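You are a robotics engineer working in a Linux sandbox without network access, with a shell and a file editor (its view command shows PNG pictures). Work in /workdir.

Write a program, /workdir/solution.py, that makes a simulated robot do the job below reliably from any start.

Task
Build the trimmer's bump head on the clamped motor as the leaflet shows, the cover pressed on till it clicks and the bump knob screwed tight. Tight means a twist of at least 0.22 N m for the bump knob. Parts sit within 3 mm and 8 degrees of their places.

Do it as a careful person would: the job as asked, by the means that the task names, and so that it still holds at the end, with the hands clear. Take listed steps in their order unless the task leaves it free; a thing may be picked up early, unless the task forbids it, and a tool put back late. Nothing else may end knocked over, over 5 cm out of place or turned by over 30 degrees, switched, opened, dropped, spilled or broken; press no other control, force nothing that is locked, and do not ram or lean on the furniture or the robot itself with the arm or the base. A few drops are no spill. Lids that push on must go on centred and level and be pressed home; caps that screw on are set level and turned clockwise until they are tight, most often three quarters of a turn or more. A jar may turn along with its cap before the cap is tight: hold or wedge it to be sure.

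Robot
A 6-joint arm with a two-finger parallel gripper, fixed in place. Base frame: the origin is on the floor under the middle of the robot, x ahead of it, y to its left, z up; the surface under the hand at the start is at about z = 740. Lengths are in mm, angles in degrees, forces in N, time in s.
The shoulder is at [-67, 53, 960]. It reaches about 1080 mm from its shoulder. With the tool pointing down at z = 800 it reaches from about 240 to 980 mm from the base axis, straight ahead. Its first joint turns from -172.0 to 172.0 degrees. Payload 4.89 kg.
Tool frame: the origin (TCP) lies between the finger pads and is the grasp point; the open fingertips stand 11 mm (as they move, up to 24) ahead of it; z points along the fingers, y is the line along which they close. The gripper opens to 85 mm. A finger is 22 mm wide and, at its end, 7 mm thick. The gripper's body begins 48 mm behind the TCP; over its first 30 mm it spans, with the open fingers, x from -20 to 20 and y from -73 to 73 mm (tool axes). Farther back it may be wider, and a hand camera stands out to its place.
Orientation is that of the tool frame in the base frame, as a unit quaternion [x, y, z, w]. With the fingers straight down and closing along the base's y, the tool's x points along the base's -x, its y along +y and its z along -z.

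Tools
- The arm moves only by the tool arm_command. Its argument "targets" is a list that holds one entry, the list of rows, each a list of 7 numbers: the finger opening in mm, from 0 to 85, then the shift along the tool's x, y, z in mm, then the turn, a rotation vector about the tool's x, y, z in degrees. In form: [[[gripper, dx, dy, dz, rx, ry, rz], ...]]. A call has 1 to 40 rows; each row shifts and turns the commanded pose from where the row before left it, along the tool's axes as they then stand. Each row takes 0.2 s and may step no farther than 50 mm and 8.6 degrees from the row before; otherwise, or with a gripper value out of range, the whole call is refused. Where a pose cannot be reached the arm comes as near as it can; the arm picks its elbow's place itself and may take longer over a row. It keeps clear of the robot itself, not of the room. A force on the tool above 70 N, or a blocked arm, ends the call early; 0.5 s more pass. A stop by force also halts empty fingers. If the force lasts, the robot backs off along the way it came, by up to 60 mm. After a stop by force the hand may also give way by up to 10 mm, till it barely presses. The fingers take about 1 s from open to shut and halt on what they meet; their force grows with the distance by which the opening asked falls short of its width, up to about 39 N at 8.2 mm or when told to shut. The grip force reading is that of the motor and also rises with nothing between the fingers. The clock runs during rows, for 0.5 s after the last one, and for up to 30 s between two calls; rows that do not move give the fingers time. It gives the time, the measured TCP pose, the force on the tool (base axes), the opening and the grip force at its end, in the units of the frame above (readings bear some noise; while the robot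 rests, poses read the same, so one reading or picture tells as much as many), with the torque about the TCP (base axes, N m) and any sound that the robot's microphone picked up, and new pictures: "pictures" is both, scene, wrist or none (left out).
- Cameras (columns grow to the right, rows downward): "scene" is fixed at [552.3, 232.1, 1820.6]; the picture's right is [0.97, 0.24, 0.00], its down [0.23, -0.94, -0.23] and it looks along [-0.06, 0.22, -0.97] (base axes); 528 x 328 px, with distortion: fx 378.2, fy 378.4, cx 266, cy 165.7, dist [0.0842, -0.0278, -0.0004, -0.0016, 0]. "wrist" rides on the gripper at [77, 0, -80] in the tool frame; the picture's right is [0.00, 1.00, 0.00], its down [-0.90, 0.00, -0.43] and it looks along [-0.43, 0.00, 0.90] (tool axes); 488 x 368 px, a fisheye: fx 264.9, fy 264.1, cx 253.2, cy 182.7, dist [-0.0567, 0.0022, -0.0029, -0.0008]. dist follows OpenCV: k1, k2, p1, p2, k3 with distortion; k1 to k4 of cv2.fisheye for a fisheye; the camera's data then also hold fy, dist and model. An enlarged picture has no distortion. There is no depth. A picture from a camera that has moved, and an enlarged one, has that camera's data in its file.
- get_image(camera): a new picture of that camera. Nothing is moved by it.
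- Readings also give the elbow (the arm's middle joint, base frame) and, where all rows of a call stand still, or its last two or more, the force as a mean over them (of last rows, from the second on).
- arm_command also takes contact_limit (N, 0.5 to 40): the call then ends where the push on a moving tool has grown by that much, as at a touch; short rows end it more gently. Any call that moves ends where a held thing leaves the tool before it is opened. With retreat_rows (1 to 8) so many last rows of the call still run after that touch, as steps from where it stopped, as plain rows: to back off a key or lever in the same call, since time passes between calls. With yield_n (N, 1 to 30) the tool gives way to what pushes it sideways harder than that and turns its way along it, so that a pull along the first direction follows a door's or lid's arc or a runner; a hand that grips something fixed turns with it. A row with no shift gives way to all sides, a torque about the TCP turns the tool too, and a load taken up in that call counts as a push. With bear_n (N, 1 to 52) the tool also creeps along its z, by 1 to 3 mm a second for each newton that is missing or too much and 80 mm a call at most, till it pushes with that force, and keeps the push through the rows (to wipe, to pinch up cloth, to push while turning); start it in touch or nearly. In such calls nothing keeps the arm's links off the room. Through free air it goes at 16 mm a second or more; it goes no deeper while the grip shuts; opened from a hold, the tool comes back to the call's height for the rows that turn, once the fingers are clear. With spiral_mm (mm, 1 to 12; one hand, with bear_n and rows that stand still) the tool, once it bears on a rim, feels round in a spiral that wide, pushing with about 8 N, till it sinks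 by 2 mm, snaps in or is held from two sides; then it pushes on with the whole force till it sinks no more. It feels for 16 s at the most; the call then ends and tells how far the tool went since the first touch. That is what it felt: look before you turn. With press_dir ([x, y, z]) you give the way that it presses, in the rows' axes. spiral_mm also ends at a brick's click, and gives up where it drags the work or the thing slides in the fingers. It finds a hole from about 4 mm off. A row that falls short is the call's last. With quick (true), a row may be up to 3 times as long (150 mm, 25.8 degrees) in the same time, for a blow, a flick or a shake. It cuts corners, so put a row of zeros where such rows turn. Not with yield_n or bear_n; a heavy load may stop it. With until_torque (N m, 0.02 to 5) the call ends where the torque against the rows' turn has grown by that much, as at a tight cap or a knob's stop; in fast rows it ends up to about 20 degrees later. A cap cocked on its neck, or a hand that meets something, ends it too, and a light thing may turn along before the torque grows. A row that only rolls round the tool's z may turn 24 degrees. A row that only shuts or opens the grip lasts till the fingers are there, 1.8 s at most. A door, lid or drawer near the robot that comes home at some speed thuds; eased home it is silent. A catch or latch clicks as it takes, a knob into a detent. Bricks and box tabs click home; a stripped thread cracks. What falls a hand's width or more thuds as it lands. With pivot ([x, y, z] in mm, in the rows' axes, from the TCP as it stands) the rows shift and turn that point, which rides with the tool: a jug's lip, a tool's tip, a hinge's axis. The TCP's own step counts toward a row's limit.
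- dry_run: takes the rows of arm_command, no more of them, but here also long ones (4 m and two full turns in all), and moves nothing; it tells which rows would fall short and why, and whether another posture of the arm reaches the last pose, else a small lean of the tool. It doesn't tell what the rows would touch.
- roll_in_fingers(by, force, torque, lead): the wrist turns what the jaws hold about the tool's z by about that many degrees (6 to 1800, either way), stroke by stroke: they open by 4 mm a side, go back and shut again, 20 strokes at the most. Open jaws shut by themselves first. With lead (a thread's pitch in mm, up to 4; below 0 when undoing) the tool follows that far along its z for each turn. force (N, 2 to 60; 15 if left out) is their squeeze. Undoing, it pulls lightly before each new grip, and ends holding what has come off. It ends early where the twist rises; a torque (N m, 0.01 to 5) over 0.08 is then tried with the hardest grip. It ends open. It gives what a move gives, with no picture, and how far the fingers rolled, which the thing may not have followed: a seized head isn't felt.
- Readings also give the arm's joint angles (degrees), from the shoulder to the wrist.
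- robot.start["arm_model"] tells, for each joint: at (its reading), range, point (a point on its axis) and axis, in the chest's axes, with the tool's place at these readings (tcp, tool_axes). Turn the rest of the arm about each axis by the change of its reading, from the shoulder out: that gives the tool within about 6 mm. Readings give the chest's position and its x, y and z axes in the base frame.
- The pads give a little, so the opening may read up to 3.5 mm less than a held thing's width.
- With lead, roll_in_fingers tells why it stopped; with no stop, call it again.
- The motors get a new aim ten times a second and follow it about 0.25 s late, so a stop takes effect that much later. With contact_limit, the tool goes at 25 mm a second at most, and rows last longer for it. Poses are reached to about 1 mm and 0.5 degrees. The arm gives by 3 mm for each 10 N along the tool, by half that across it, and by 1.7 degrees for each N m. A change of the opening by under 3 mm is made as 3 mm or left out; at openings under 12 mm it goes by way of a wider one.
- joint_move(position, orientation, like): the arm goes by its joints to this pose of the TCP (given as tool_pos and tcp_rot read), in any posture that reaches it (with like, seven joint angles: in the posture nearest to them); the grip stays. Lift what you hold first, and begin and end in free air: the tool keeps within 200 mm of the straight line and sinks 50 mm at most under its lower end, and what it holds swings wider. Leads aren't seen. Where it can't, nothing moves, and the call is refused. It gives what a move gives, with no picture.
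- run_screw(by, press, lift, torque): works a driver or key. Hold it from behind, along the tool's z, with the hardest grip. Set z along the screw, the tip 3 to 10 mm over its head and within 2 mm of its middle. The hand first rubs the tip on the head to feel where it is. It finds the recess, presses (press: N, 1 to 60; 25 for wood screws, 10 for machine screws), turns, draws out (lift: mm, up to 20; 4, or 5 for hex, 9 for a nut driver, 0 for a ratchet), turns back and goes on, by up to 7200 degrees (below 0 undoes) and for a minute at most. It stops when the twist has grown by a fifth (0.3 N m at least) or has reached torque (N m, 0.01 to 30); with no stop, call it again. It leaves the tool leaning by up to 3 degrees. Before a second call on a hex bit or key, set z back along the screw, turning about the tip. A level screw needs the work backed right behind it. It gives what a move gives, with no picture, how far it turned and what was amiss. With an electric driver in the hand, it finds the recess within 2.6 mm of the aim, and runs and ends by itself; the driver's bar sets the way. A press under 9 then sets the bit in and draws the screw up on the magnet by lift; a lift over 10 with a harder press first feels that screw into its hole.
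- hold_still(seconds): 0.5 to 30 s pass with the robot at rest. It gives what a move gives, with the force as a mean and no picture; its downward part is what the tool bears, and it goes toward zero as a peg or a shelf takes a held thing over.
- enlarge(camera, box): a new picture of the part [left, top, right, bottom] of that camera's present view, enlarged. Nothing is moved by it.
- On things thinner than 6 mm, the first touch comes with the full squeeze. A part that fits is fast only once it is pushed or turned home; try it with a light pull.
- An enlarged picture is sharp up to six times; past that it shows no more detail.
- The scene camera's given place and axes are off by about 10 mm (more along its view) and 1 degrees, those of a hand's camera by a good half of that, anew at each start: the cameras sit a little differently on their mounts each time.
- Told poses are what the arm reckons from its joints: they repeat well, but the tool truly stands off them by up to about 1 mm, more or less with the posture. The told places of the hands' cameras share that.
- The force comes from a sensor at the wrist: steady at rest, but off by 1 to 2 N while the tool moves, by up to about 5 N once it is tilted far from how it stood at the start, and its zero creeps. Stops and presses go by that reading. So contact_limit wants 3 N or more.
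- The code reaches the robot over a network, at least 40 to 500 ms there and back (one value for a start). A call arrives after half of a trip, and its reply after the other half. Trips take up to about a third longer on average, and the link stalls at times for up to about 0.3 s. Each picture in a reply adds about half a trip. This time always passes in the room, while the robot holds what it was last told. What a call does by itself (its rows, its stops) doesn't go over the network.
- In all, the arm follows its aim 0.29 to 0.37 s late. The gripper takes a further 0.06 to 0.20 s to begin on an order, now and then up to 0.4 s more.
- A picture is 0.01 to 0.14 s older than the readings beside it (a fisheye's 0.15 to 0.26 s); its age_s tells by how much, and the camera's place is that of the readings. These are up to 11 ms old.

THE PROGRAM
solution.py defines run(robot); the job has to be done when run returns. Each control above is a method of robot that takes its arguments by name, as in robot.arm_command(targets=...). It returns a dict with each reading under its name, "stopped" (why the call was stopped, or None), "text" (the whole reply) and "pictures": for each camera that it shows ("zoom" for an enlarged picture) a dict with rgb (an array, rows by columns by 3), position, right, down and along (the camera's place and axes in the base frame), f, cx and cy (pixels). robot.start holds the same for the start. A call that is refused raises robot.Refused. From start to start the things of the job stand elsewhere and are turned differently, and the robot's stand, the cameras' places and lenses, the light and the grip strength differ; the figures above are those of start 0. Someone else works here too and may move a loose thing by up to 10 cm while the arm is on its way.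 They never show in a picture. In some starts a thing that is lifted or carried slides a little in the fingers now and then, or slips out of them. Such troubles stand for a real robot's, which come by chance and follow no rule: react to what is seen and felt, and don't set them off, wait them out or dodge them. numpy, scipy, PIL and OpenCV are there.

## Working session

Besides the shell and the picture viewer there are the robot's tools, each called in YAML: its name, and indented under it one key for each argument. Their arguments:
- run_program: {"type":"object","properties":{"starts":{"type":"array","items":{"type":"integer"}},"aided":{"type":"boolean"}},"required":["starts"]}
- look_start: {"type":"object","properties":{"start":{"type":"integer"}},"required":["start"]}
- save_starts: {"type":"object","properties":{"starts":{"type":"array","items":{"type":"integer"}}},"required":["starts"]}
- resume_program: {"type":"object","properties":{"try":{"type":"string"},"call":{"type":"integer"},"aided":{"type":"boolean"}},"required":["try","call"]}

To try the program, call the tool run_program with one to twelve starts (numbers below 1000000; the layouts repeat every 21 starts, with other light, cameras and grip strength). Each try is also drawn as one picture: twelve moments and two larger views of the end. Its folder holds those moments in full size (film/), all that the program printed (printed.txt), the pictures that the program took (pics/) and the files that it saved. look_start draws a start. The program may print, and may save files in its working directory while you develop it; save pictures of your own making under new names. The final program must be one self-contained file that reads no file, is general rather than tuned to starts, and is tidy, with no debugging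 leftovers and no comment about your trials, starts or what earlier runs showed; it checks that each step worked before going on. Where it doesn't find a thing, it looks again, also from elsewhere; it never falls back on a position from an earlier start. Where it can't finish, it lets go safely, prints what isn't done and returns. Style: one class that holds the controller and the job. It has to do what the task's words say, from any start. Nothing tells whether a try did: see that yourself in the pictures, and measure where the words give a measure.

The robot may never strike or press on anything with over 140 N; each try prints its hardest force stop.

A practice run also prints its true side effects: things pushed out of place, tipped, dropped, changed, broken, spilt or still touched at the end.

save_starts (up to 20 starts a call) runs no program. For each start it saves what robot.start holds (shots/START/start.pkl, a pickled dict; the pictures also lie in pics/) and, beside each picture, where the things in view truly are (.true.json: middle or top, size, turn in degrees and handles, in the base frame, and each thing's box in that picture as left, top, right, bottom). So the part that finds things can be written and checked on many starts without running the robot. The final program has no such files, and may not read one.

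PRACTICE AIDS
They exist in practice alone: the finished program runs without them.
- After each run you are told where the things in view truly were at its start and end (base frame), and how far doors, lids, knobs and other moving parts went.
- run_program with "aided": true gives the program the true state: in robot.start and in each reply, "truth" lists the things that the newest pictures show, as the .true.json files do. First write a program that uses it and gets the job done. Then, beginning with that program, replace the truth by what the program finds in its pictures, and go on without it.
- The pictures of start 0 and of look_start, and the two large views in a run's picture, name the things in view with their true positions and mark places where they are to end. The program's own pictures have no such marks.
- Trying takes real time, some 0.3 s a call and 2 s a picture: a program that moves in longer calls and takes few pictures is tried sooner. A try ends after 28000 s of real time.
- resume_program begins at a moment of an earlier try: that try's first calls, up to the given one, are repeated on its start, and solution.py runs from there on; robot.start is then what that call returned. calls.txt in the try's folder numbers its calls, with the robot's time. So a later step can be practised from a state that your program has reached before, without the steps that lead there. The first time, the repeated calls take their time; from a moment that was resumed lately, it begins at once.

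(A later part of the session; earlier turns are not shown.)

```bash
cd /workdir; sed -n 420,860p dev/job.py
```

```text
        whole = dict(scene, f=zoom * scene['f'], cx=zoom * scene['cx'], cy=zoom * scene['cy'],
                     rgb=np.zeros((zoom * height, zoom * width, 3), np.uint8))
        wide, high = 1.06 * width / zoom, 1.06 * height / zoom
        for left in np.linspace(0, width - wide, zoom):
            for top in np.linspace(0, height - high, zoom):
                box = [int(round(v)) for v in (left, top, left + wide, top + high)]
                tile = self.robot.enlarge(camera='scene', box=box)['pictures']['zoom']
                scale = whole['f'] / tile['f']
                warp = np.array([[scale, 0, whole['cx'] - scale * tile['cx']], [0, scale, whole['cy'] - scale * tile['cy']]])
                cv2.warpAffine(np.asarray(tile['rgb'], np.uint8), warp, (zoom * width, zoom * height), whole['rgb'],
                               borderMode=cv2.BORDER_TRANSPARENT)
        return self.make_view(whole, 'scene')

    def look_pose(self, point, twist, distance, lean=0.0):
        T = self.upright((0, 0, 0), self.bearing(point) + twist) @ self.frame(turn=(0, lean, 0))
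        T[:3, 3] = np.asarray(point) - self.apply(T @ self.lens, (0, 0, distance))
        return T

    def face(self, point, distance, twist=0.0):
        """Points the hand's camera at the point, from the first pose near the wanted one that the arm can safely take."""
        hand = self.hand_points(85)
        for turn in (0, 40, -40, 90, -90):
            for lean in (0, -15, -30, 15):
                goal = self.look_pose(point, twist + turn, distance, lean)
                if self.reachable(goal, hand) and self.clearance(goal, hand) > 12:
                    self.travel(goal)
                    self.jaws(85)
                    return True
        return False

    def plan_view(self, view, centre, half, pixel, z):
        """The picture redrawn as a map of the level plane at z, and the offsets of its rows and columns."""
        steps = np.arange(-round(half / pixel), round(half / pixel) + 1) * pixel
        x, y = np.meshgrid(centre[0] + steps, centre[1] + steps)
        grid = self.project(view, np.stack([x, y, 0 * x + z], axis=2))
        middle = len(steps) // 2
        shrink = np.linalg.norm(grid[middle, middle + 1] - grid[middle, middle])
        image = cv2.GaussianBlur(view['image'], (0, 0), np.clip(0.45 * shrink, 0.3, 8))
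        return self.sample(image, grid), steps

    def table_map(self, view, centre, half):
        """A grid of points on the table, how their colours differ from the wood's, and by how many deviations."""
        plan, steps = self.plan_view(view, centre, half, 2.5, TABLE)
        x, y = np.meshgrid(steps, steps)
        points = np.stack([centre[0] + x, centre[1] + y, 0 * x + TABLE], axis=2)
        seen = self.in_picture(view, points) & (np.hypot(x, y) < half)
        terms = np.stack([(x / half) ** i * (y / half) ** j for i in range(4) for j in range(4 - i)], axis=2)
        colour = np.log(plan + 8)
        cast = np.ptp(colour - np.median(colour[seen], axis=0), axis=2)
        wood = seen & (cast <= np.median(cast[seen]))
        for _ in range(7):
            odd = colour - terms @ np.linalg.lstsq(terms[wood][::5], colour[wood][::5], rcond=None)[0]
            strange = np.sqrt((odd @ self.inv(np.cov(odd[wood].T) + 1.5e-4 * np.eye(3)) * odd).sum(axis=2))
            wood = seen & (strange < 3)
        return points, odd, strange * seen

    # ---------------------------------------------------------------- finding and measuring

    @staticmethod
    def edge_field(image, grain):
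        """The edges' direction at each pixel as cosine and sine of twice their normal's angle; zero where there is none."""
        gx, gy = (cv2.Sobel(np.sqrt(image + 4), -1, *d) / 8 for d in ((1, 0), (0, 1)))
        c, s, energy = (cv2.GaussianBlur(v.sum(axis=2), (0, 0), 0.8) for v in (gx * gx - gy * gy, 2 * gx * gy, gx * gx + gy * gy))
        return c / (energy + grain), s / (energy + grain)

    def search(self, view, kind, centre, half, count=1, yaws=None):
        """The upright poses near the centre at which the picture's edges run most like the thing's outline."""
        edges = self.shapes[kind]['outline']
        radius = np.hypot(edges[:, 0], edges[:, 1]).max()
        pixel = np.clip(radius / 20, 0.5, 2.5)
        size = int(radius / pixel) + 2
        levels = []
        for z in np.unique(edges[:, 2]):
            plan, steps = self.plan_view(view, centre, half + size * pixel, pixel, centre[2] + z)
            levels.append((edges[edges[:, 2] == z], *self.edge_field(plan, 0.12)))
        if yaws is None:
            yaws = np.arange(0, self.shapes[kind]['period'] or 1, 6.0 if radius > 30 else 10.0)
        best, turn = np.full(plan.shape[:2], -1, np.float32), np.zeros(plan.shape[:2], np.float32)
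        for yaw in yaws:
            score, R = 0, self.frame(turn=(0, 0, yaw))
            for level, c, s in levels:
                cells = np.round(self.apply(R, level[:, :3]) / pixel).astype(int) + size
                tx, ty, _ = self.apply(R, level[:, 3:]).T
                for field, weights in ((c, ty * ty - tx * tx), (s, -2 * tx * ty)):
                    kernel = np.zeros((2 * size + 1,) * 2, np.float32)
                    np.add.at(kernel, (cells[:, 1], cells[:, 0]), weights / len(edges))
                    score = score + cv2.filter2D(field, -1, kernel)
            turn[score > best] = yaw
            best = np.maximum(best, score)
        inner = slice(size, -size)
        best, turn, steps = best[inner, inner].copy(), turn[inner, inner], steps[inner]
        found = []
        for _ in range(count):
            row, column = np.unravel_index(best.argmax(), best.shape)
            pose = self.frame((centre[0] + steps[column], centre[1] + steps[row], centre[2]), (0, 0, turn[row, column]))
            found.append((float(best[row, column]), pose))
            cv2.circle(best, (int(column), int(row)), int(0.4 * size), -1, -1)
        return found

    @staticmethod
    def hidden(shape, points, eye):
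        rays = eye - points
        rays /= np.linalg.norm(rays, axis=1, keepdims=True)
        along = np.r_[np.arange(0.6, 10, 0.8), np.arange(10, 120, 1.6)]
        x, y, z = np.moveaxis(points[:, None] + rays[:, None] * along[:, None], 2, 0)
        r, skin = np.hypot(x, y), 0.12
        hit = np.zeros(r.shape, bool)
        for r0, r1, z0, z1 in shape['tubes']:
            hit |= (r > r0 + skin) & (r < r1 - skin) & (z > z0 + skin) & (z < z1 - skin)
        for x0, x1, y0, y1, z0, z1 in shape['boxes']:
            hit |= (x > x0 + skin) & (x < x1 - skin) & (y > y0 + skin) & (y < y1 - skin) & (z > z0 + skin) & (z < z1 - skin)
        return hit.any(axis=1)

    def own_edges(self, view, kind, pose):
        """The edge points that the thing turns towards the camera."""
        shape, eye = self.shapes[kind], self.apply(self.inv(pose), self.camera(view)[:3, 3])
        edges = [shape['edges'], *(shape['under'] if pose[2, 2] < 0.7 else ())]
        for radius, low, high, count in shape['limbs']:
            for side in (-1, 1):
                angle = np.arctan2(eye[1], eye[0]) + side * np.arccos(min(1.0, radius / (np.hypot(*eye[:2]) + 1e-9)))
                foot = radius * np.cos(angle), radius * np.sin(angle)
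                edges.append(self.line((*foot, low), (*foot, high), count))
        edges = np.vstack(edges)
        return edges[~self.hidden(shape, edges[:, :3], eye)]

    def in_sight(self, view, points, others):
        """Which points are in the picture, hidden neither by the other things nor by the fingers."""
        seen, eye = self.in_picture(view, points), self.camera(view)[:3, 3]
        blockers = [(self.shapes[name], T, points) for name, T in others]
        if view['camera'] == 'wrist':
            nearer = eye + (points - eye) * np.minimum(1, 150 / np.linalg.norm(points - eye, axis=1, keepdims=True))
            blockers.append((self.fingers(view['gap']), view['tool'], nearer))
        for body, T, starts in blockers:
            into = self.inv(T)
            seen[seen] = ~self.hidden(body, self.apply(into, starts[seen]), self.apply(into, eye))
        return seen

    def seen_edges(self, view, kind, pose, others=()):
        edges = self.own_edges(view, kind, pose)
        return edges[self.in_sight(view, self.apply(pose, edges[:, :3]), others)]

    def weighed_edges(self, view, kind, pose, others):
        """The edge points in sight and the share of each in the outline; the shares add up to less than 1 if much is hidden."""
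        edges = self.own_edges(view, kind, pose)
        if len(edges) < 2:
            return edges, np.zeros(len(edges))
        points = self.apply(pose, edges[:, :3])
        pixels, seen = self.project(view, points), self.in_sight(view, points, others)
        shares = 1 / np.exp(-cdist(pixels, pixels, 'sqeuclidean') / (0.03 * pixels.var(axis=0).sum())).sum(axis=1)
        return edges[seen], shares[seen] / max(shares[seen].sum(), 0.55 * shares.sum())

    def trace(self, view, edges, pose):
        """The edge points' pixels, and the tangents and normals there."""
        pixels = self.project(view, self.apply(pose, edges[:, :3]))
        tangent = self.project(view, self.apply(pose, edges[:, :3] + 0.1 * edges[:, 3:])) - pixels
        tangent /= np.linalg.norm(tangent, axis=1, keepdims=True) + 1e-9
        return pixels, tangent, tangent[:, ::-1] * (-1, 1)

    @staticmethod
    def sample(image, pixels):
        return cv2.remap(image, pixels.astype(np.float32), None, cv2.INTER_LINEAR, borderMode=cv2.BORDER_REPLICATE)

    def match_edges(self, view, edges, pose, span):
        """For each edge point, the clearest step in the picture within span pixels across the edge."""
        pixels, tangent, normal = self.trace(view, edges, pose)
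        across = np.arange(-span - 2, span + 2.01, 0.5)
        profile = np.mean([self.sample(view['image'], (pixels + along * tangent)[:, None] + across[:, None] * normal[:, None])
                           for along in (-3, -1.5, 0, 1.5, 3)], axis=0)
        slope = np.linalg.norm(profile[:, 4:] - profile[:, :-4], axis=2) / 2
        left, middle, right, across = slope[:, :-2], slope[:, 1:-1], slope[:, 2:], across[3:-3]
        merit = np.sqrt(middle) * (middle >= left) * (middle > right) * np.exp(-(across / span) ** 2)
        best = np.arange(len(merit)), merit.argmax(axis=1)
        a, b, c = left[best], middle[best], right[best]
        offset = across[best[1]] + 0.25 * np.clip((a - c) / np.minimum(a - 2 * b + c, -1e-6), -2, 2)
        return pixels + offset[:, None] * normal, normal, np.clip((b - 1) / 6, 0, 1) * (merit[best] > 0)

    def fit(self, views, kind, pose, spread, spans=(8, 5, 3, 2), others=(), axes=None, mount_spread=(0,) * 6):
        """Moves the pose till the thing's edges lie on the pictures' edges, and tells the share of them that do.

        spread is the doubt in the pose's shift and turn along the axes, mount_spread that in the camera's mount.
        """
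        sigma = np.array([*spread, *mount_spread], float)
        free, camera = sigma > 0, views[0]['camera']
        mount, values = self.mounts[camera], np.zeros(free.sum())
        axes = pose if axes is None else axes

        def unpack(values):
            v = np.zeros(12)
            v[free] = values
            self.mounts[camera] = mount @ self.frame(v[6:9], v[9:])
            return axes @ self.frame(v[:3], v[3:6]) @ self.inv(axes) @ pose

        def misses(values):
            T = unpack(values)
            return np.concatenate([((self.project(view, self.apply(T, edges[:, :3])) - found) * normal).sum(axis=1)
                                   for view, edges, found, normal, _ in matches])

        for span in spans:
            T = unpack(values)
            seen = [(view, self.seen_edges(view, kind, T, others)) for view in views]
            matches = [(view, edges, *self.match_edges(view, edges, T, span)) for view, edges in seen if len(edges) > 12]
            if not matches:
                return unpack(0 * values), 0.0
            weight, prior = np.concatenate([match[4] for match in matches]), 1 / sigma[free] ** 2
            for _ in range(4):
                miss = misses(values)
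                slopes = np.array([misses(values + 0.01 * e) - miss for e in np.eye(len(values))]).T / 0.01
                w = weight / (max(0.5, span / 5) ** 2 + miss ** 2) / 4
                values = values - np.linalg.solve(slopes.T * w @ slopes + np.diag(prior), slopes.T @ (w * miss) + prior * values)
        quality = float(np.mean((weight > 0.1) * (np.abs(misses(values)) < 1.3)))
        return unpack(values), quality

    def merit(self, view, kind, pose, others):
        """Up to 1 for the picture's edges lying on the part's, and up to 1 more for their running the same way."""
        edges, shares = self.weighed_edges(view, kind, pose, others)
        if len(edges) <= 12:
            return 0.0
        pixels, tangent, normal = self.trace(view, edges, pose)
        found, _, clear = self.match_edges(view, edges, pose, 2)

        def change(way, strip):
            grid = pixels[:, None] + np.linspace(-3, 3, 5)[:, None] * strip[:, None]
            step = self.sample(view['image'], grid + 1.5 * way[:, None]) - self.sample(view['image'], grid - 1.5 * way[:, None])
            return (step.mean(axis=1) ** 2).sum(axis=1)

        across, along = change(normal, tangent), 4 * change(tangent, normal / 2)
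        lying = (clear > 0.1) * (np.linalg.norm(found - pixels, axis=1) < 1.3)
        return float(shares @ (lying + (across - along) / (across + along + 36)))

    def locate(self, view, kind, guesses, doubt, spread, axes=np.eye(4), tries=6):
        """The merit (0 to 2) and pose of the best match, with each guess slid by up to doubt along the axes."""
        others = self.head()
        screens = others if max(doubt) <= 10 else ()
        scale = view['f'] / np.linalg.norm(self.camera(view)[:3, 3] - guesses[0][:3, 3])
        step = max(1.5 / scale, max(doubt) / 24)
        shrink = 1 / (step * scale)
        field = np.dstack(self.edge_field(cv2.resize(view['image'], None, fx=shrink, fy=shrink, interpolation=cv2.INTER_AREA), 0.04))
        grid = np.meshgrid(*[np.arange(-round(half / step), round(half / step) + 1) * step for half in doubt])
        shifts, peaks = np.reshape(grid, (3, -1)).T @ axes[:3, :3].T, []
        for pose in guesses:
            (edges, shares), middle = self.weighed_edges(view, kind, pose, screens), self.middle(kind, pose)
            if len(edges) > 30:
                pixels, _, normal = self.trace(view, edges, pose)
                moves = shrink * (self.project(view, middle + shifts) - self.project(view, middle))
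                wanted = shares[:, None] * np.c_[normal[:, 0] ** 2 - normal[:, 1] ** 2, 2 * normal[:, 0] * normal[:, 1]]
                score = np.tensordot(self.sample(field, shrink * (pixels + 0.5) - 0.5 + moves[:, None]), wanted)
                for _ in range(3):
                    best = score.argmax()
                    peaks.append((score[best], self.frame(shifts[best]) @ pose))
                    score[np.linalg.norm(moves - moves[best], axis=1) < 3.5] = -1
        spans = [span for span in (18, 12, 8, 5, 3) if span < (2 * step + 0.4) * scale] + [2]
        best = 0.0, None
        for _, pose in sorted(peaks, key=lambda peak: -peak[0])[:tries]:
            about = self.frame(self.middle(kind, pose) - axes[:3, 3]) @ axes
            pose = self.fit([view], kind, pose, spread, spans, others, about)[0]
            best = max(best, (self.merit(view, kind, pose, others), pose), key=lambda match: match[0])
        return best

    # ---------------------------------------------------------------- surveying the table

    def park(self, side):
        """Swings the arm out of the scene camera's view of the work."""
        eye = self.camera_frame(self.robot.start['pictures']['scene'])
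        middle = eye[:3, 3] + eye[:3, 2] * (TABLE - eye[2, 3]) / eye[2, 2]
        away = 1 if self.wrap(self.bearing(middle) - self.bearing(eye[:3, 3])) > 0 else -1
        angle = self.bearing(middle) + 50 * away * side
        place = self.shoulder + self.apply(self.frame(turn=(0, 0, angle)), (ELBOW_ROOM, 0, 0))
        self.lift(max(1.0, TRAVEL - self.tool[2, 3]))
        self.move(self.upright((*place[:2], TABLE + 300), angle))
        return middle

    def find_motor(self):
        for side in (1, -1):
            middle = self.park(side)
            view = self.overview()
            score, pose = self.search(view, 'motor', middle, 450)[0]
            pose, quality = self.fit([view], 'motor', pose, (3, 3, 0, 0, 0, 4))
            if score > 0.5:
                self.motor = pose
                return view
        raise RuntimeError('the motor was not found')

    def find_leaflet(self, view):
        yaws = self.yaw_of(self.motor) + np.arange(-45, 46, 1.5)
        score, pose = self.search(view, 'leaflet', self.apply(self.motor, (0, 250, 0)), 250, yaws=yaws)[0]
        self.leaflet = pose if score > 0.65 else None

    def calibrate(self):
        """Measures the motor's pose and the hand camera's true mount from views all round the motor."""
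        self.jaws(85)
        hand, views, sightings = self.hand_points(85), [], []
        for twist, distance, lean in ((0, 260, -10), (30, 230, 0), (70, 230, 0), (115, 225, 0), (90, 260, -25),
                                      (0, 230, -25), (-60, 230, 0), (-115, 225, 0), (-90, 260, 20), (0, 190, 10)):
            goal = self.look_pose(self.apply(self.motor, (0, 0, 45)), twist, distance, lean)
            if not self.reachable(goal, hand) or self.clearance(goal, hand) < 12:
                continue
            self.travel(goal)
            views.append(self.close_up(self.apply(self.motor, (0, 0, 15)), 90 if views else 130))
            self.place_motor(views[-1], sightings)
            self.refine_motor(views, (16, 10, 6, 3))
            if len(views) > 1:
                views.append(self.close_up(self.apply(self.motor, (0, 0, 90)), 30))
        quality = self.refine_motor(views, (5, 3, 2, 2)) if len(views) > 6 else 0
        if quality < 0.6:
            raise RuntimeError('the motor could not be measured')
        self.table = self.motor[2, 3]

    def place_motor(self, view, sightings):
        """Finds the motor in one more view, and splits where it seems to be into its place and the camera's shift on its mount."""
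        self.mounts['wrist'] = np.eye(4)
        score, seen = self.search(view, 'motor', self.motor[:3, 3], 60, yaws=self.yaw_of(self.motor) + np.arange(-6, 7, 2))[0]
        axes, ray = view['told'][:3, :3], (seen - view['told'])[:3, 3]
        sightings.extend(score * np.c_[np.eye(2), np.outer(ray[:2] / ray[2], axes[2]) - axes[:2], seen[:2, 3]])
        rows = np.vstack([*sightings, 0.15 * np.eye(6)[2:5]])
        x, y, *shift = np.linalg.lstsq(rows[:, :5], rows[:, 5], rcond=None)[0]
        self.motor, self.mounts['wrist'] = self.frame((x, y, TABLE), (0, 0, self.yaw_of(seen))), self.frame(shift)

    def refine_motor(self, views, spans):
        self.motor[2, 3] = TABLE
        self.motor, quality = self.fit(views, 'motor', self.motor, (8, 8, 0.2, 0, 0, 2), spans,
                                       mount_spread=(5, 5, 5, 0.6, 0.6, 0.6))
        return quality

    def prepare(self):
        view = self.find_motor()
        self.find_leaflet(view)
        seen = self.motor.copy()
        self.calibrate()
        self.mounts['scene'] = self.inv(view['told']) @ self.motor @ self.inv(seen) @ view['told']
        self.fit([view], 'motor', self.motor, (0,) * 6, (5, 3, 2), mount_spread=(10, 10, 20, 0.5, 0.5, 1))
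        self.find_leaflet(view)
        self.take_stock(view, self.motor[:3, 3], 500)
        self.find_clutter(view)

    def missing(self, kind):
        return sum(name == kind for name, _ in STEPS) > sum(part['kind'] == kind for part in self.loose + self.built)

    def take_stock(self, view, centre, half):
        """Looks on the table round the centre for the parts whose places are not known."""
        centre = (*centre[:2], self.table)
        points, odd, strange = self.table_map(view, centre, half + 100)
        for kind, size in PARTS.items():
            def likely(pose):
                away = np.hypot(*np.moveaxis(points[..., :2] - pose[:2, 3], 2, 0)) - size['radius']
                body, ring = (away < 0) & (strange > 5), (away > 10) & (away < 22)
                if self.room(pose[None, :3, 3])[0] < 0.5 * size['radius'] or body.sum() <= 0.5 * (away < 0).sum():
                    return False
                if np.hypot(*(pose[:3, 3] - self.shoulder)[:2]) < ELBOW_ROOM - 70:
                    return False
                around = strange[ring][self.room(points[ring]) > 6]
                return np.sum((around > 0) & (around < 7)) > 0.6 * len(around) and np.median(odd[body], axis=0) @ size['tint'] >= 0

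            for score, pose in self.search(view, kind, centre, half, 60) if self.missing(kind) else ():
                if score > 0.2 and self.missing(kind) and likely(pose):
                    pose, quality = self.fit([view], kind, pose, (2, 2, 0, 0, 0, 4), (3, 2, 2))
                    self.note(kind, score + quality, pose, ON_TABLE)

    def note(self, kind, merit, pose, needed):
        """Lists a find; it has to be the clearer, the more often the hand has gone to that place in vain."""
        if merit and merit > needed + 0.15 * sum(np.linalg.norm(self.middle(kind, pose) - place) < 10 for place in self.vain):
            self.loose.append(dict(kind=kind, pose=pose))

    def patches(self, view, centre, half, contrast, margin):
        """The points of each patch that differs from the wood and is not seen through a known thing."""
        points, _, strange = self.table_map(view, centre, half)
        mask = cv2.morphologyEx(np.uint8(strange > contrast), cv2.MORPH_OPEN, np.ones((3, 3))) > 0
        mask[mask] = self.in_sight(view, points[mask], ())
        for z in (0, 10, 20, 35, 50, 70, 90, 110):
            rays = self.camera(view)[:3, 3] - points[mask]
            mask[mask] = self.room(points[mask] + z * rays / rays[:, 2:]) > margin
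        count, labels = cv2.connectedComponents(np.uint8(mask))
        return [points[labels == label] for label in range(1, count)]

    def find_clutter(self, view):
        """Maps the large things on the table that are no part of the job."""
        patches = [patch for patch in self.patches(view, self.motor[:3, 3], 650, 9, 15) if len(patch) > 1000]
        self.clutter = cKDTree(np.vstack(patches)[:, :2]) if patches else None

    def rests(self, kind):
        """The ways in which a part may come to rest: small ones lie flat, large ones may also lean on something."""
        tilts = (0, 90) if kind in SMALL else range(0, 181 if kind in FALLEN else 71, 10)
        spins = dict(eyelet=(0, 90), knob=(0, 15), housing=(0, 45, 90, 135)).get(kind, (0,))
        return [self.frame(turn=(0, tilt, 0)) @ self.frame(turn=(0, 0, spin)) for tilt in tilts for spin in spins if tilt or not spin]

    def examine(self, kind, place, doubt, heights=()):
        """Looks from where the hand is for a part that rests near the place, or has its middle at one of these heights."""
        size, best, sag = PARTS[kind], (0.0, None), 0.3 if kind in SMALL else 1
        middle = (*place[:2], np.mean(heights) if len(heights) else place[2] + size['height'] / 2)
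        view = self.close_up(middle, 1.3 * size['radius'] + doubt + 6 + 2 * len(heights))
        for rest in self.rests(kind):
            pose = self.resting(kind, place, rest)
            poses = [self.raised(pose, height - self.middle(kind, pose)[2]) for height in heights] or [pose]
            guesses = [guess for pose in poses for guess in self.turned(kind, pose, range(0, 360, 10))]
            match = self.locate(view, kind, guesses, (doubt, doubt, 0), (2, 2, sag + len(heights) / 2, 3, 3, 4), tries=5 + len(poses))
            best = max(best, match, key=lambda match: match[0])
            if best[0] > CERTAIN:
                break
        self.note(kind, *best, size['stray'])

    def scan(self, kind, place, twist=0.0):
        """Looks over the table round the place with the hand's camera."""
        place, size = (*place[:2], self.table), PARTS[kind]
        if not self.face(place, 310, twist):
            return
        view = self.close_up(place, 200)
        self.take_stock(view, place, 170)
        if not self.missing(kind):
            part = self.listed(kind)[-1]
            self.forget(part)
            self.examine(kind, part['pose'][:3, 3], 8 + size['radius'] / 4)
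        patches = [patch for patch in self.patches(view, place, 260, 5, 4) if 0.1 < len(patch) / size['radius'] ** 2 < 4]
        for middle in sorted((patch.mean(axis=0) for patch in patches), key=lambda middle: np.linalg.norm(middle - place))[:6]:
            if self.missing(kind):
                ray = self.camera(view)[:3, 3] - middle
                self.examine(kind, (*(middle + ray * size['height'] / 2 / ray[2])[:2], self.table), 10 + size['radius'] / 2)

    def look_on_head(self, kind, seat):
        """Looks for a part that has stuck on or above its seat."""
        middle = self.middle(kind, seat)
        if self.face(middle + (0, 0, 12), 220):
            self.examine(kind, middle, 5 if kind in SMALL else 40, middle[2] + np.arange(-8, 41, 8))

    def look_round_head(self, kind, twist):
        """Looks, patch by patch, for a part that lies in the housing or close to the motor."""
        if not self.face(self.apply(self.motor, (0, 0, 30)), 250, twist):
            return
        inside = self.arc(25, HOUSING_FLOOR, 6)[:6 * (kind in SMALL), :3]
        places = self.apply(self.motor, np.vstack([inside, self.arc(68, 2, 10)[:, :3]]))
        view = self.close_up(self.apply(self.motor, (0, 0, 30)), 150)
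        for place in places[self.in_sight(view, places + (0, 0, PARTS[kind]['height']), self.head())]:
            if self.missing(kind):
                self.examine(kind, place, 24 if place[2] < TABLE + 20 else 16)

    def survey(self, side):
        self.park(side)
        self.take_stock(self.overview(), self.motor[:3, 3], 520)

    def listed(self, kind):
        return [part for part in self.loose if part['kind'] == kind]

    def forget(self, part):
```

```bash
cd /workdir; sed -n 860,1280p dev/job.py
```

```text
    def forget(self, part):
        self.loose = [other for other in self.loose if other is not part]

    def looks(self, kind, seat):
        """Takes one look after another for a lost part: along its last way, at the head, then all over the table."""
        first, last = (self.trail or [seat[:3, 3]])[0], (self.trail or [seat[:3, 3]])[-1]
        way, gap = last - first, np.hypot(*(last - self.motor[:3, 3])[:2])
        if self.trail:
            for share in (0.3, 0.9) if np.hypot(*way[:2]) > 120 else (0.5,):
                yield self.scan(kind, first + share * way)
            if gap < 80:
                yield self.look_on_head(kind, seat)
            for twist in (0, 110, -110):
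                if twist:
                    yield self.scan(kind, first + 0.6 * way, twist)
                if gap < 200:
                    yield self.look_round_head(kind, twist)
        for side in (1, -1):
            yield self.survey(side)
        places = self.apply(self.motor, [(x, y, 0) for x in range(-400, 401, 200) for y in (-230, -50, 130)])
        for place in sorted(places, key=lambda place: np.linalg.norm(place - first)):
            yield self.scan(kind, place)

    def find(self, kind, seat):
        looks = self.looks(kind, seat)
        while self.missing(kind):
            if next(looks, StopIteration) is StopIteration:
                raise RuntimeError(f'the {kind} was not found')
        return self.listed(kind)[-1]

    # ---------------------------------------------------------------- taking a part

    def grips(self, kind):
        """Ways to hold a part: the TCP's pose in its frame, the width held, and whether it can be fitted so."""
        part = PARTS[kind]
        if kind == 'housing':
            holds = [(self.frame(turn=(0, 0, at + side)) @ self.frame((0, 45.1, 0), (0, 0, flip)), part['width'], True)
                     for at in range(-45, 46, 15) for side in (0, 180) for flip in (0, 180)]
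        elif kind == 'eyelet':
            holds = [(self.frame(turn=(0, 0, at)), part['width'] if at % 180 else 17.0, at % 180 > 0) for at in range(0, 360, 90)]
        else:
            holds = [(self.frame(turn=(0, 0, at)), part['width'], True) for at in range(0, 360, 10)]
        ways = [(0, 0), (6, 0), (6, -7), (6, 7)] if kind in SMALL else [(0, 0)]
        for (place, width, proper), (tighter, shift) in product(holds, ways):
            for lean in (0, 7, -7, 14, -14, 20, -20, 26, -26, 34, -34, 42, -42):
                slide, half = (0.2 * lean, 11 - 0.2 * abs(lean)) if kind in ('collar', 'cover') else (0.15 * lean, 5)
                rise = half * np.sin(np.radians(abs(lean)))
                tips = self.upright((shift, 0, part['tips'] + rise), 0) @ self.frame(turn=(0, lean, 0))
                pose = place @ tips @ self.frame((slide, 0, -self.reach(width)))
                fits = proper and not (kind == 'knob' and lean) and not shift
                yield dict(pose=pose, width=width, wide=part['wide'] + width - part['width'] - tighter,
                           cost=0.4 * abs(lean) + 12 * (not fits) + tighter, proper=fits)

    def righting_grips(self, kind, pose):
        """Ways to hold a fallen part across the way that it has to be turned; a small one may be moved by its ends."""
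        (offset, height, width, _), up, length = FALLEN[kind], pose[2, :3], PARTS[kind]['height']
        level, ground = np.degrees(np.arctan2(up[1], up[0])), self.hull(kind, pose)[:, 2].min()
        if kind == 'eyelet':
            level, width = 90 * round(level / 90), 17.0 if abs(up[0]) > 0.7 else width
        turns = range(0, 360, 15) if up[2] < -0.98 else (level, level + 180)
        holds = [(self.upright((0, 0, height), at) @ self.frame((0, side, 0)), width, 0) for at in turns for side in {offset, -offset}]
        if kind in SMALL:
            holds += [(self.frame((0, 0, length / 2), (0, 0, level)) @ self.frame(turn=(side, 0, 0)), length, 25) for side in (90, -90)]
        for (hold, width, cost), lean, shift, margin in product(holds, range(-170, 181, 10), (0, -5, 5), (13, 6)):
            tips = pose @ hold @ self.frame(turn=(0, lean, 0)) @ self.frame((shift, 0, 5))
            slant = np.degrees(np.arccos(np.clip(-tips[2, 2], -1, 1)))
            askew = slant if cost else abs(self.wrap(lean, 180 if kind in SMALL else 360) - 15)
            if slant < 52:
                tips = self.raised(tips, max(0.0, ground + 1.5 + 11 * abs(tips[2, 0]) - tips[2, 3]))
                yield dict(pose=self.inv(pose) @ tips @ self.frame((0, 0, -self.reach(width))), width=width,
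                           wide=min(85.0, width + margin), cost=cost + 0.2 * askew + abs(shift) + 13 - margin, proper=False)

    def narrow_grips(self, kind, pose):
        """Ways to fish a small part out of the housing: by its top, also askew or with the edge of the pads."""
        hull, middle = self.hull(kind, pose), self.middle(kind, pose)
        top = (*middle[:2], hull[:, 2].max() - 6 if kind == 'eyelet' or abs(pose[2, 2]) > 0.7 else middle[2] - 2)
        square = pose[:3, 1] if abs(pose[2, 1]) < 0.7 else pose[:3, 2]
        holds = [self.upright(top, np.degrees(np.arctan2(square[1], square[0])) + turn) for turn in range(0, 360, 15)]
        spans = [np.ptp(hull @ hold[:3, 1]) for hold in holds]
        for (hold, span), shift, margin in product(zip(holds, spans), (0, -4, 4, -7, 7, -10, 10), (6, 3.5)):
            hidden = hold[:3, 0] @ (middle - self.motor[:3, 3]) > 0
            yield dict(pose=self.inv(pose) @ hold @ self.frame((shift, 0, -self.reach(span))), width=min(spans), proper=False,
                       askew=span - min(spans), wide=round(span + margin), cost=0.5 * span + 0.1 * shift ** 2 - margin + 4 * hidden)

    def plan_grip(self, part):
        """The best grip, with the way along which the hand comes: its own axis, but over the head the part's or the plumb line."""
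        kind, pose = part['kind'], part['pose']
        best, hands, low = (np.inf, None), {}, self.hull(kind, pose)[:, 2].min() < TABLE + 20
        plumb = pose[:3, 2] if pose[2, 2] > 0.7 else np.array([0, 0, 1.0])
        fallen = kind in FALLEN and pose[2, 2] < np.cos(np.radians(FALLEN[kind][3] + 15))
        if kind in SMALL and self.hull(kind, pose)[:, 2].max() < TABLE + 85 and self.ground(self.middle(kind, pose)) > TABLE + 20:
            grips, plumb = self.narrow_grips(kind, pose), np.array([0, 0, 1.0])
        else:
            grips = self.righting_grips(kind, pose) if fallen else self.grips(kind)
        for grip in grips:
            T = pose @ grip['pose']
            cost, way = grip['cost'] + 0.02 * abs(self.twist(T)), -T[:3, 2] if low else plumb
            if grip['wide'] not in hands:
                hands[grip['wide']] = self.hand_points(grip['wide'])
            hand = hands[grip['wide']]
            if cost < best[0] and way[2] > 0.4 and all(self.reachable(self.along(T, way, rise), hand) for rise in (0, 75)):
                room = min(self.clearance(self.along(T, way, rise), hand) for rise in (0, 20, 45))
                cost += 0.3 * max(0, 15 - room) + 4 * max(0, 4 - room) + 10 * max(0, 1 - room)
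                best = min(best, (cost, dict(grip, room=room, way=way, low=low)), key=lambda item: item[0])
        if best[1] is None or best[1]['room'] < -3:
            raise InterruptedError('there is no way to take hold of it')
        return best[1]

    def sight(self, part, doubt):
        """Measures a loose part anew with the hand's camera; false if its place is in sight and it is not there."""
        kind, pose = part['kind'], part['pose']
        middle, hull = self.middle(kind, pose), self.hull(kind, pose)
        view = self.close_up(middle, PARTS[kind]['radius'] + doubt + 6)
        grounded = abs(hull[:, 2].min() - self.ground(middle)) < 5
        free = grounded and self.room(hull).min() > 3
        spread = (2, 2, 0.3 if free or kind in SMALL else 1.5, 3, 3, 4)
        if free and pose[2, 2] > 0.7:
            pose, spread = self.frame((*pose[:2, 3], self.ground(middle)), (0, 0, self.yaw_of(pose))), (2, 2, 0, 0, 0, 4)
        elif free or grounded and kind in SMALL:
            pose = self.resting(kind, (*middle[:2], self.ground(middle)), pose)
        merit, pose = self.locate(view, kind, self.turned(kind, pose, range(-84, 91, 6)), (doubt, doubt, 0), spread)
        # seen aslant, the two edges of an upturned cover's rim are easily mixed up, so small shifts are not believed
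        if merit > EXPECTED and not (kind == 'cover' and pose[2, 2] < -0.7 and self.apart(pose, part['pose']) < 8):
            poses = self.alike(kind, self.by_its_web(view, pose) if kind == 'eyelet' else pose)
            part['pose'] = min(poses, key=lambda T: np.linalg.norm((T - part['pose'])[:3, :3]) - T[2, 2])
        return merit > EXPECTED or pose is None

    def by_its_web(self, view, pose):
        """An eyelet has the same outline when turned a quarter round its bore; the ends of its web tell the two apart."""
        other = pose @ self.frame((0, 8.25, 8.25), (90, 0, 0))
        return other if self.merit(view, 'web', other, self.head()) > self.merit(view, 'web', pose, self.head()) + 0.5 else pose

    def approach(self, part):
        """Brings the open fingers right over a part, looking on the way; returns the grip, or None if it is gone."""
        near = False
        for _ in range(6):
            grip, before = self.plan_grip(part), part['pose']
            self.jaws(grip['wide'])
            goal, heights = before @ grip['pose'], self.hull(part['kind'], before)[:, 2]
            tips = max(heights.max() + 10, heights.min() + (0 if near else 70))
            goal = self.along(goal, grip['way'], tips - self.apply(goal, self.hand_points(grip['wide']))[:, 2].min())
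            self.travel(goal, **(dict(contact_limit=8) if near else {}))
            if not self.sight(part, 22 if grip['low'] and not near else 10):
                break
            if near and self.apart(before, part['pose']) < 3 and np.linalg.norm(self.turn_of(self.inv(before) @ part['pose'])) < 10:
                return grip
            near = self.apart(before, part['pose']) < 15
        return None

    def holding(self, grip):
        excess = self.state['finger_gap'] - grip['width']
        return -3.2 < excess < 3.2 + grip.get('askew', 0) and 'left the tool' not in str(self.state['stopped'])

    def measure_held(self):
        """Measures how the upright part sits in the fingers, in which it may have slid; false if it is not seen there."""
        kind, pose = self.held['kind'], self.tool @ self.held['in_hand']
        view = self.close_up(self.middle(kind, pose), PARTS[kind]['radius'] + 12)
        axes = self.frame(turn=(0, 0, np.degrees(np.arctan2(self.tool[1, 1], self.tool[0, 1])) - 90))
        spread = (0.6, 1, 1.5, 0.7, 1, 1.5)
        merit, pose = self.locate(view, kind, self.turned(kind, pose, range(-6, 7, 2)), (0, 2, 8), spread, axes, 9)
        if merit and PARTS[kind]['radius'] > 30:
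            merit, pose = self.locate(view, kind, self.turned(kind, pose, (0, -2, 2)), (0, 2, 2), spread, axes)
        if merit > EXPECTED:
            self.held['in_hand'] = self.inv(self.tool) @ pose
        return merit > EXPECTED

    def pick(self, part):
        """Tries once to take hold of a loose part and lift it."""
        kind = part['kind']
        self.forget(part)
        self.vain.append(self.middle(kind, part['pose']))
        self.trail = self.trail or self.vain[-1:]
        grip = self.approach(part)
        if grip is None:
            self.examine(kind, (*self.vain[-1][:2], self.ground(self.vain[-1])), 22)
            return False
        goal, way = part['pose'] @ grip['pose'], grip['way']
        self.settle(self.along(goal, way, self.tool[2, 3] - goal[2, 3]))
        self.move(goal, 4.0, contact_limit=6)
        down = self.tool[2, 3] < goal[2, 3] + 4.5
        if down:
            self.jaws(0)
        if not (down and self.holding(grip)):
            self.jaws(grip['wide'])
            self.move(self.along(self.tool, way, 60), 10.0)
            return False
        self.held = dict(grip, kind=kind, in_hand=self.inv(self.tool) @ part['pose'])
        self.trail = [self.vain.pop()]
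        if grip['low']:
            self.move(self.along(self.tool, way, 25), 8.0)
        elif self.lift(TABLE + SHAFT_TIP + 8 - self.hull(kind, part['pose'])[:, 2].min(), 4.0, contact_limit=15):
            self.let_go()
            return False
        return True

    def let_go(self, rise=50):
        """Takes the load off, opens the fingers a little and draws them up."""
        push = self.state['contact_force'][2]
        if push > 3:
            self.lift(0.3 * (push - 2), 1.0)
        held, self.held = self.held, None
        self.trail = [(self.tool @ held['in_hand'])[:3, 3]]
        self.jaws(min(85, held['width'] + held.get('askew', 0) + (5 if held['kind'] == 'eyelet' else 9)))
        self.lift(rise, 10.0)

    def free_places(self, radius):
        """The roomiest place on the table near the hand, and the same for ever shorter reaches of the arm."""
        places = self.apply(self.motor, [(x, y, 0) for x in range(-300, 301, 20) for y in range(-160, 61, 20)])
        far, room = np.linalg.norm((places - self.shoulder)[:, :2], axis=1), self.room(places)
        worth = np.minimum(room, radius + 70) - 0.02 * np.linalg.norm(places - self.tool[:3, 3], axis=1)
        best = [np.argmax(worth - np.maximum(0, far - reach)) for reach in (800, 660, 560)]
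        return [places[i] for i in dict.fromkeys(best) if i == best[0] or room[i] > radius + 30]

    def withdrawal(self, kind, T):
        """The poses by which the fingers leave a part; a cover falls on level ones, so they dip and steepen till it slides off."""
        if kind != 'cover' or T[2, 2] < -0.8:
            return [T @ self.frame((0, 0, -20))]
        out = -T[:3, 2] * (1, 1, 0) / np.hypot(*T[:2, 2])
        steep = self.frame(turn=-self.tilt_of(-T[:3, 2]) * (1 - 25 / np.degrees(np.arccos(-T[2, 2])))) @ T
        steep[:3, 3] = T[:3, 3] + 80 * out
        steep = self.raised(steep, self.table + 4 - self.apply(steep, self.hand_points(44))[:, 2].min())
        return [self.frame(20 * out - (0, 0, 18)) @ T, steep, self.frame(40 * out) @ steep]

    def set_down(self, steepest=74):
        """Puts the held part on a free place, so near to upright that it rights itself or else on its side, and looks at it."""
        kind, hand = self.held['kind'], self.hand_points(self.held['wide'])
        in_hand = min(self.alike(kind, self.held['in_hand']), key=lambda T: T[2, 2])
        slant = np.degrees(np.arctan2(in_hand[0, 2], -in_hand[2, 2]))
        steady = FALLEN[kind][3] if kind in FALLEN else 30
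        tilts = [*range(0, steady + 1, 5), 90, abs(slant)] if abs(in_hand[1, 2]) < 0.7 else [abs(slant)]
        options = []
        for (rank, place), tilt, heading in product(enumerate(self.free_places(PARTS[kind]['radius'])), tilts, range(0, 360, 15)):
            lean = slant - np.sign(slant) * tilt
            T = self.upright((0, 0, 0), heading) @ self.frame(turn=(0, lean, 0))
            T = self.resting(kind, place, T @ in_hand) @ self.inv(in_hand)
            poses = [T, *self.withdrawal(kind, T)] if abs(lean) < steepest else []
            if poses and all(self.reachable(pose, hand) for pose in poses):
                room = min(self.clearance(pose, hand) for pose in poses)
                cost = tilt + 60 * (tilt > steady) + 2 * max(0, abs(lean) - 45) + 0.05 * abs(self.twist(T)) + 8 * max(0, 15 - room)
                options.append((cost + 10 * rank, T, place))
        if not options:
            raise RuntimeError(f'there is no place for the {kind}')
        _, goal, place = min(options, key=lambda option: option[0])
        self.travel(self.raised(goal, 25))
        self.lift(-34, 1.5, contact_limit=5)
        self.let_go(rise=0.1)
        for pose in self.withdrawal(kind, self.tool):
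            self.move(pose, 6.0, contact_limit=12)
        self.lift(30, 10.0)
        if kind != 'cover' and self.face(place, 180 + PARTS[kind]['radius']):
            self.examine(kind, place, 12 + PARTS[kind]['radius'])

    # ---------------------------------------------------------------- fitting a part

    def height_over(self, seat):
        return (self.tool @ self.held['in_hand'])[2, 3] - seat[2, 3]

    def hover(self, seat):
        """Holds the part level over its seat; returns the seat, turned as the part is, or None if it is not seen."""
        kind, hand = self.held['kind'], self.hand_points(self.held['width'] + 9)

        def cost(place):
            T = place @ self.inv(self.held['in_hand'])
            return (1000 * (not self.reachable(self.raised(T, 70), hand)) + abs(self.twist(T))
                    + 10 * max(0, -self.clearance(self.raised(T, 45), hand)))

        seat = min((place for place in self.alike(kind, seat) if place[2, 2] > 0), key=cost)
        over = self.raised(seat, self.motor[2, 3] + (92 if kind == 'eyelet' else SHAFT_TIP + 6) - seat[2, 3])
        self.travel(self.raised(over @ self.inv(self.held['in_hand']), 8))
        if not self.measure_held():
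            return None
        self.settle(over @ self.inv(self.held['in_hand']))
        return seat

    def lower(self, seat):
        """Lowers the held part by touch, feeling round where it catches; true once it is seen down on its seat.

        The housing rocks under an eyelet that catches, so each new try with an eyelet begins above the rim.
        """
        kind = self.held['kind']
        slack, rim = dict(cover=5, knob=10).get(kind, 3), 26 if kind == 'eyelet' else 0
        ring = [(radius * np.cos(angle), radius * np.sin(angle), 0) for radius, count in ((0.8, 6), (1.6, 8))
                for angle in np.pi / 2 + np.arange(count) * 2 * np.pi / count]
        centre, tries = seat, [(0, 0, 0)] * 2 + ring
        while tries:
            shift, before = tries.pop(0), max(self.height_over(seat), rim)
            goal = centre @ self.frame(shift) @ self.inv(self.held['in_hand'])
            if len(tries) <= len(ring):
                self.lift(before + 2.5 - self.height_over(seat), 4.0)
                self.settle(self.raised(goal, before + 2.5))
            self.move(self.raised(goal, -2), 1.2, contact_limit=4.5)
            if self.height_over(seat) < slack:
                self.measure_held()
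                pose = self.tool @ self.held['in_hand']
                return self.height_over(seat) < slack and self.apart(pose, seat) < 2.5 and pose[2, 2] > np.cos(np.radians(6))
            if max(self.height_over(seat), rim) < before - 4:
                centre, tries = centre @ self.frame(shift), [(0, 0, 0)] + ring
        return False

    def press_cover(self):
        """Presses the cover down till it clicks."""
        for _ in range(16):
            self.lift(-1.5, 0.5)
            if any(sound in str(self.state.get('heard')) for sound in ('snap', 'click')):
                return True
            if self.state['contact_force'][2] > 48:
                break
        return False

    def screw_knob(self, seat):
        """Starts the knob on its thread, then turns it stroke by stroke till it is down and tight."""
        pivot = [float(v) for v in self.held['in_hand'][:2, 3]] + [0.0]
        self.send([[0] * 6] * 3, bear_n=5)
        self.send([[0, 0, 0, 0, 0, 8]] * 16, bear_n=5, until_torque=KNOB_SNUG, pivot=pivot)
        self.let_go(rise=0.1)
        grip = self.upright((*seat[:2, 3], seat[2, 3] + PARTS['knob']['tips'] + self.reach(46)), self.bearing(seat[:3, 3]))
        tight = False
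        for _ in range(8):
            rise = np.clip(self.tool[2, 3] - 0.8 - grip[2, 3], 0, 8)
            self.jaws(60)
            self.settle(self.raised(grip, rise))
            self.state = self.robot.roll_in_fingers(by=720, force=20, torque=KNOB_SNUG, lead=KNOB_PITCH)
            self.opening = self.state['finger_gap']
            tight = bool(self.state['stopped'] or not rise) and self.tighten_knob(grip)
            if tight:
                break
        self.lift(50, 10.0)
        return tight

    def tighten_knob(self, grip):
        """Turns the knob on with the hardest grip; true once it has twice borne well over the twist asked for."""
        self.settle(grip @ self.frame(turn=(0, 0, -60)))
        self.state = self.robot.hold_still(seconds=0.5)
        zero, borne = self.state['torque'][2], 0
        self.jaws(0)
        for _ in range(30):
            self.send([[0, 0, 0, 0, 0, 2]] * 2)
            borne += self.state['torque'][2] - zero > KNOB_TIGHT
            if borne == 2:
                break
        self.jaws(60)
        return borne == 2

    def inspect(self, kind, seat):
        """The part's measured pose if it is seen at its seat, else None."""
        for twist in (0, 70, -70):
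            if self.face(self.middle(kind, seat), 200, twist):
                view = self.close_up(self.middle(kind, seat), PARTS[kind]['radius'] + 10)
                merit, pose = self.locate(view, kind, self.turned(kind, seat, range(-15, 16, 3)), (3.5, 3.5, 0), (1, 1, 1, 1, 1, 2))
                if merit > EXPECTED and np.linalg.norm((pose - seat)[:3, 3]) < 2.8:
                    return pose
        return None

    def put_on(self, kind, seat):
        """Fits the held part and lets it go; false if it would not go home."""
        for _ in range(2):
            place = self.hover(seat)
            if place is None:
                break
            if self.lower(place):
                if kind == 'knob':
                    return self.screw_knob(seat)
                if kind != 'cover' or self.press_cover():
                    self.let_go()
                    return True
            self.lift(self.motor[2, 3] + SHAFT_TIP + 8 - seat[2, 3] - self.height_over(seat), 5.0)
        return False

    def attempt(self, kind, seat):
        """Fetches the part and tries to fit it: true if it is on, false if it would not go, None if it did not come to that."""
        if self.held:
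            self.set_down()
        part = self.find(kind, seat)
        if kind not in ('cover', 'knob') and np.linalg.norm((part['pose'] - seat)[:3, 3]) < 2.8:
            self.forget(part)
            return True
        return self.put_on(kind, seat) if self.pick(part) and self.held['proper'] else None

    def install(self, kind, seat):
        misfits = 0
        for _ in range(16):
            try:
                fitted = self.attempt(kind, seat)
                pose = self.inspect(kind, seat) if fitted else None
                if pose is not None:
                    self.built.append(dict(kind=kind, pose=pose))
                    self.trail, self.vain = [], []
                    return
                misfits += fitted is not None
            except InterruptedError as trouble:
                print(f'Trouble with the {kind}: {trouble}.')
                self.lift(20, 10.0)
            if misfits > 3:
                break
        raise RuntimeError(f'the {kind} could not be fitted')

    def seat_of(self, kind, place):
        if kind in ('eyelet', 'cover'):
            housing = self.built[0]['pose']
            return self.frame((*housing[:2, 3], self.motor[2, 3]), (0, 0, self.yaw_of(housing))) @ self.frame(place)
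        return self.motor @ self.frame(place)

    def build(self):
        try:
            self.prepare()
            for kind, place in STEPS:
                self.install(kind, self.seat_of(kind, place))
        except (RuntimeError, InterruptedError, self.robot.Refused) as trouble:
            print(f'Stopped: {trouble}. Not done:', ', '.join(kind for kind, _ in STEPS[len(self.built):]))
            with suppress(RuntimeError, InterruptedError, self.robot.Refused):
                if self.held:
                    self.set_down(steepest=5)
        self.held = None
        with suppress(InterruptedError, self.robot.Refused):
            self.lift(max(20.0, TRAVEL + 30 - self.tool[2, 3]), 20.0)


def run(robot):
    BumpHeadBuilder(robot).build()
```

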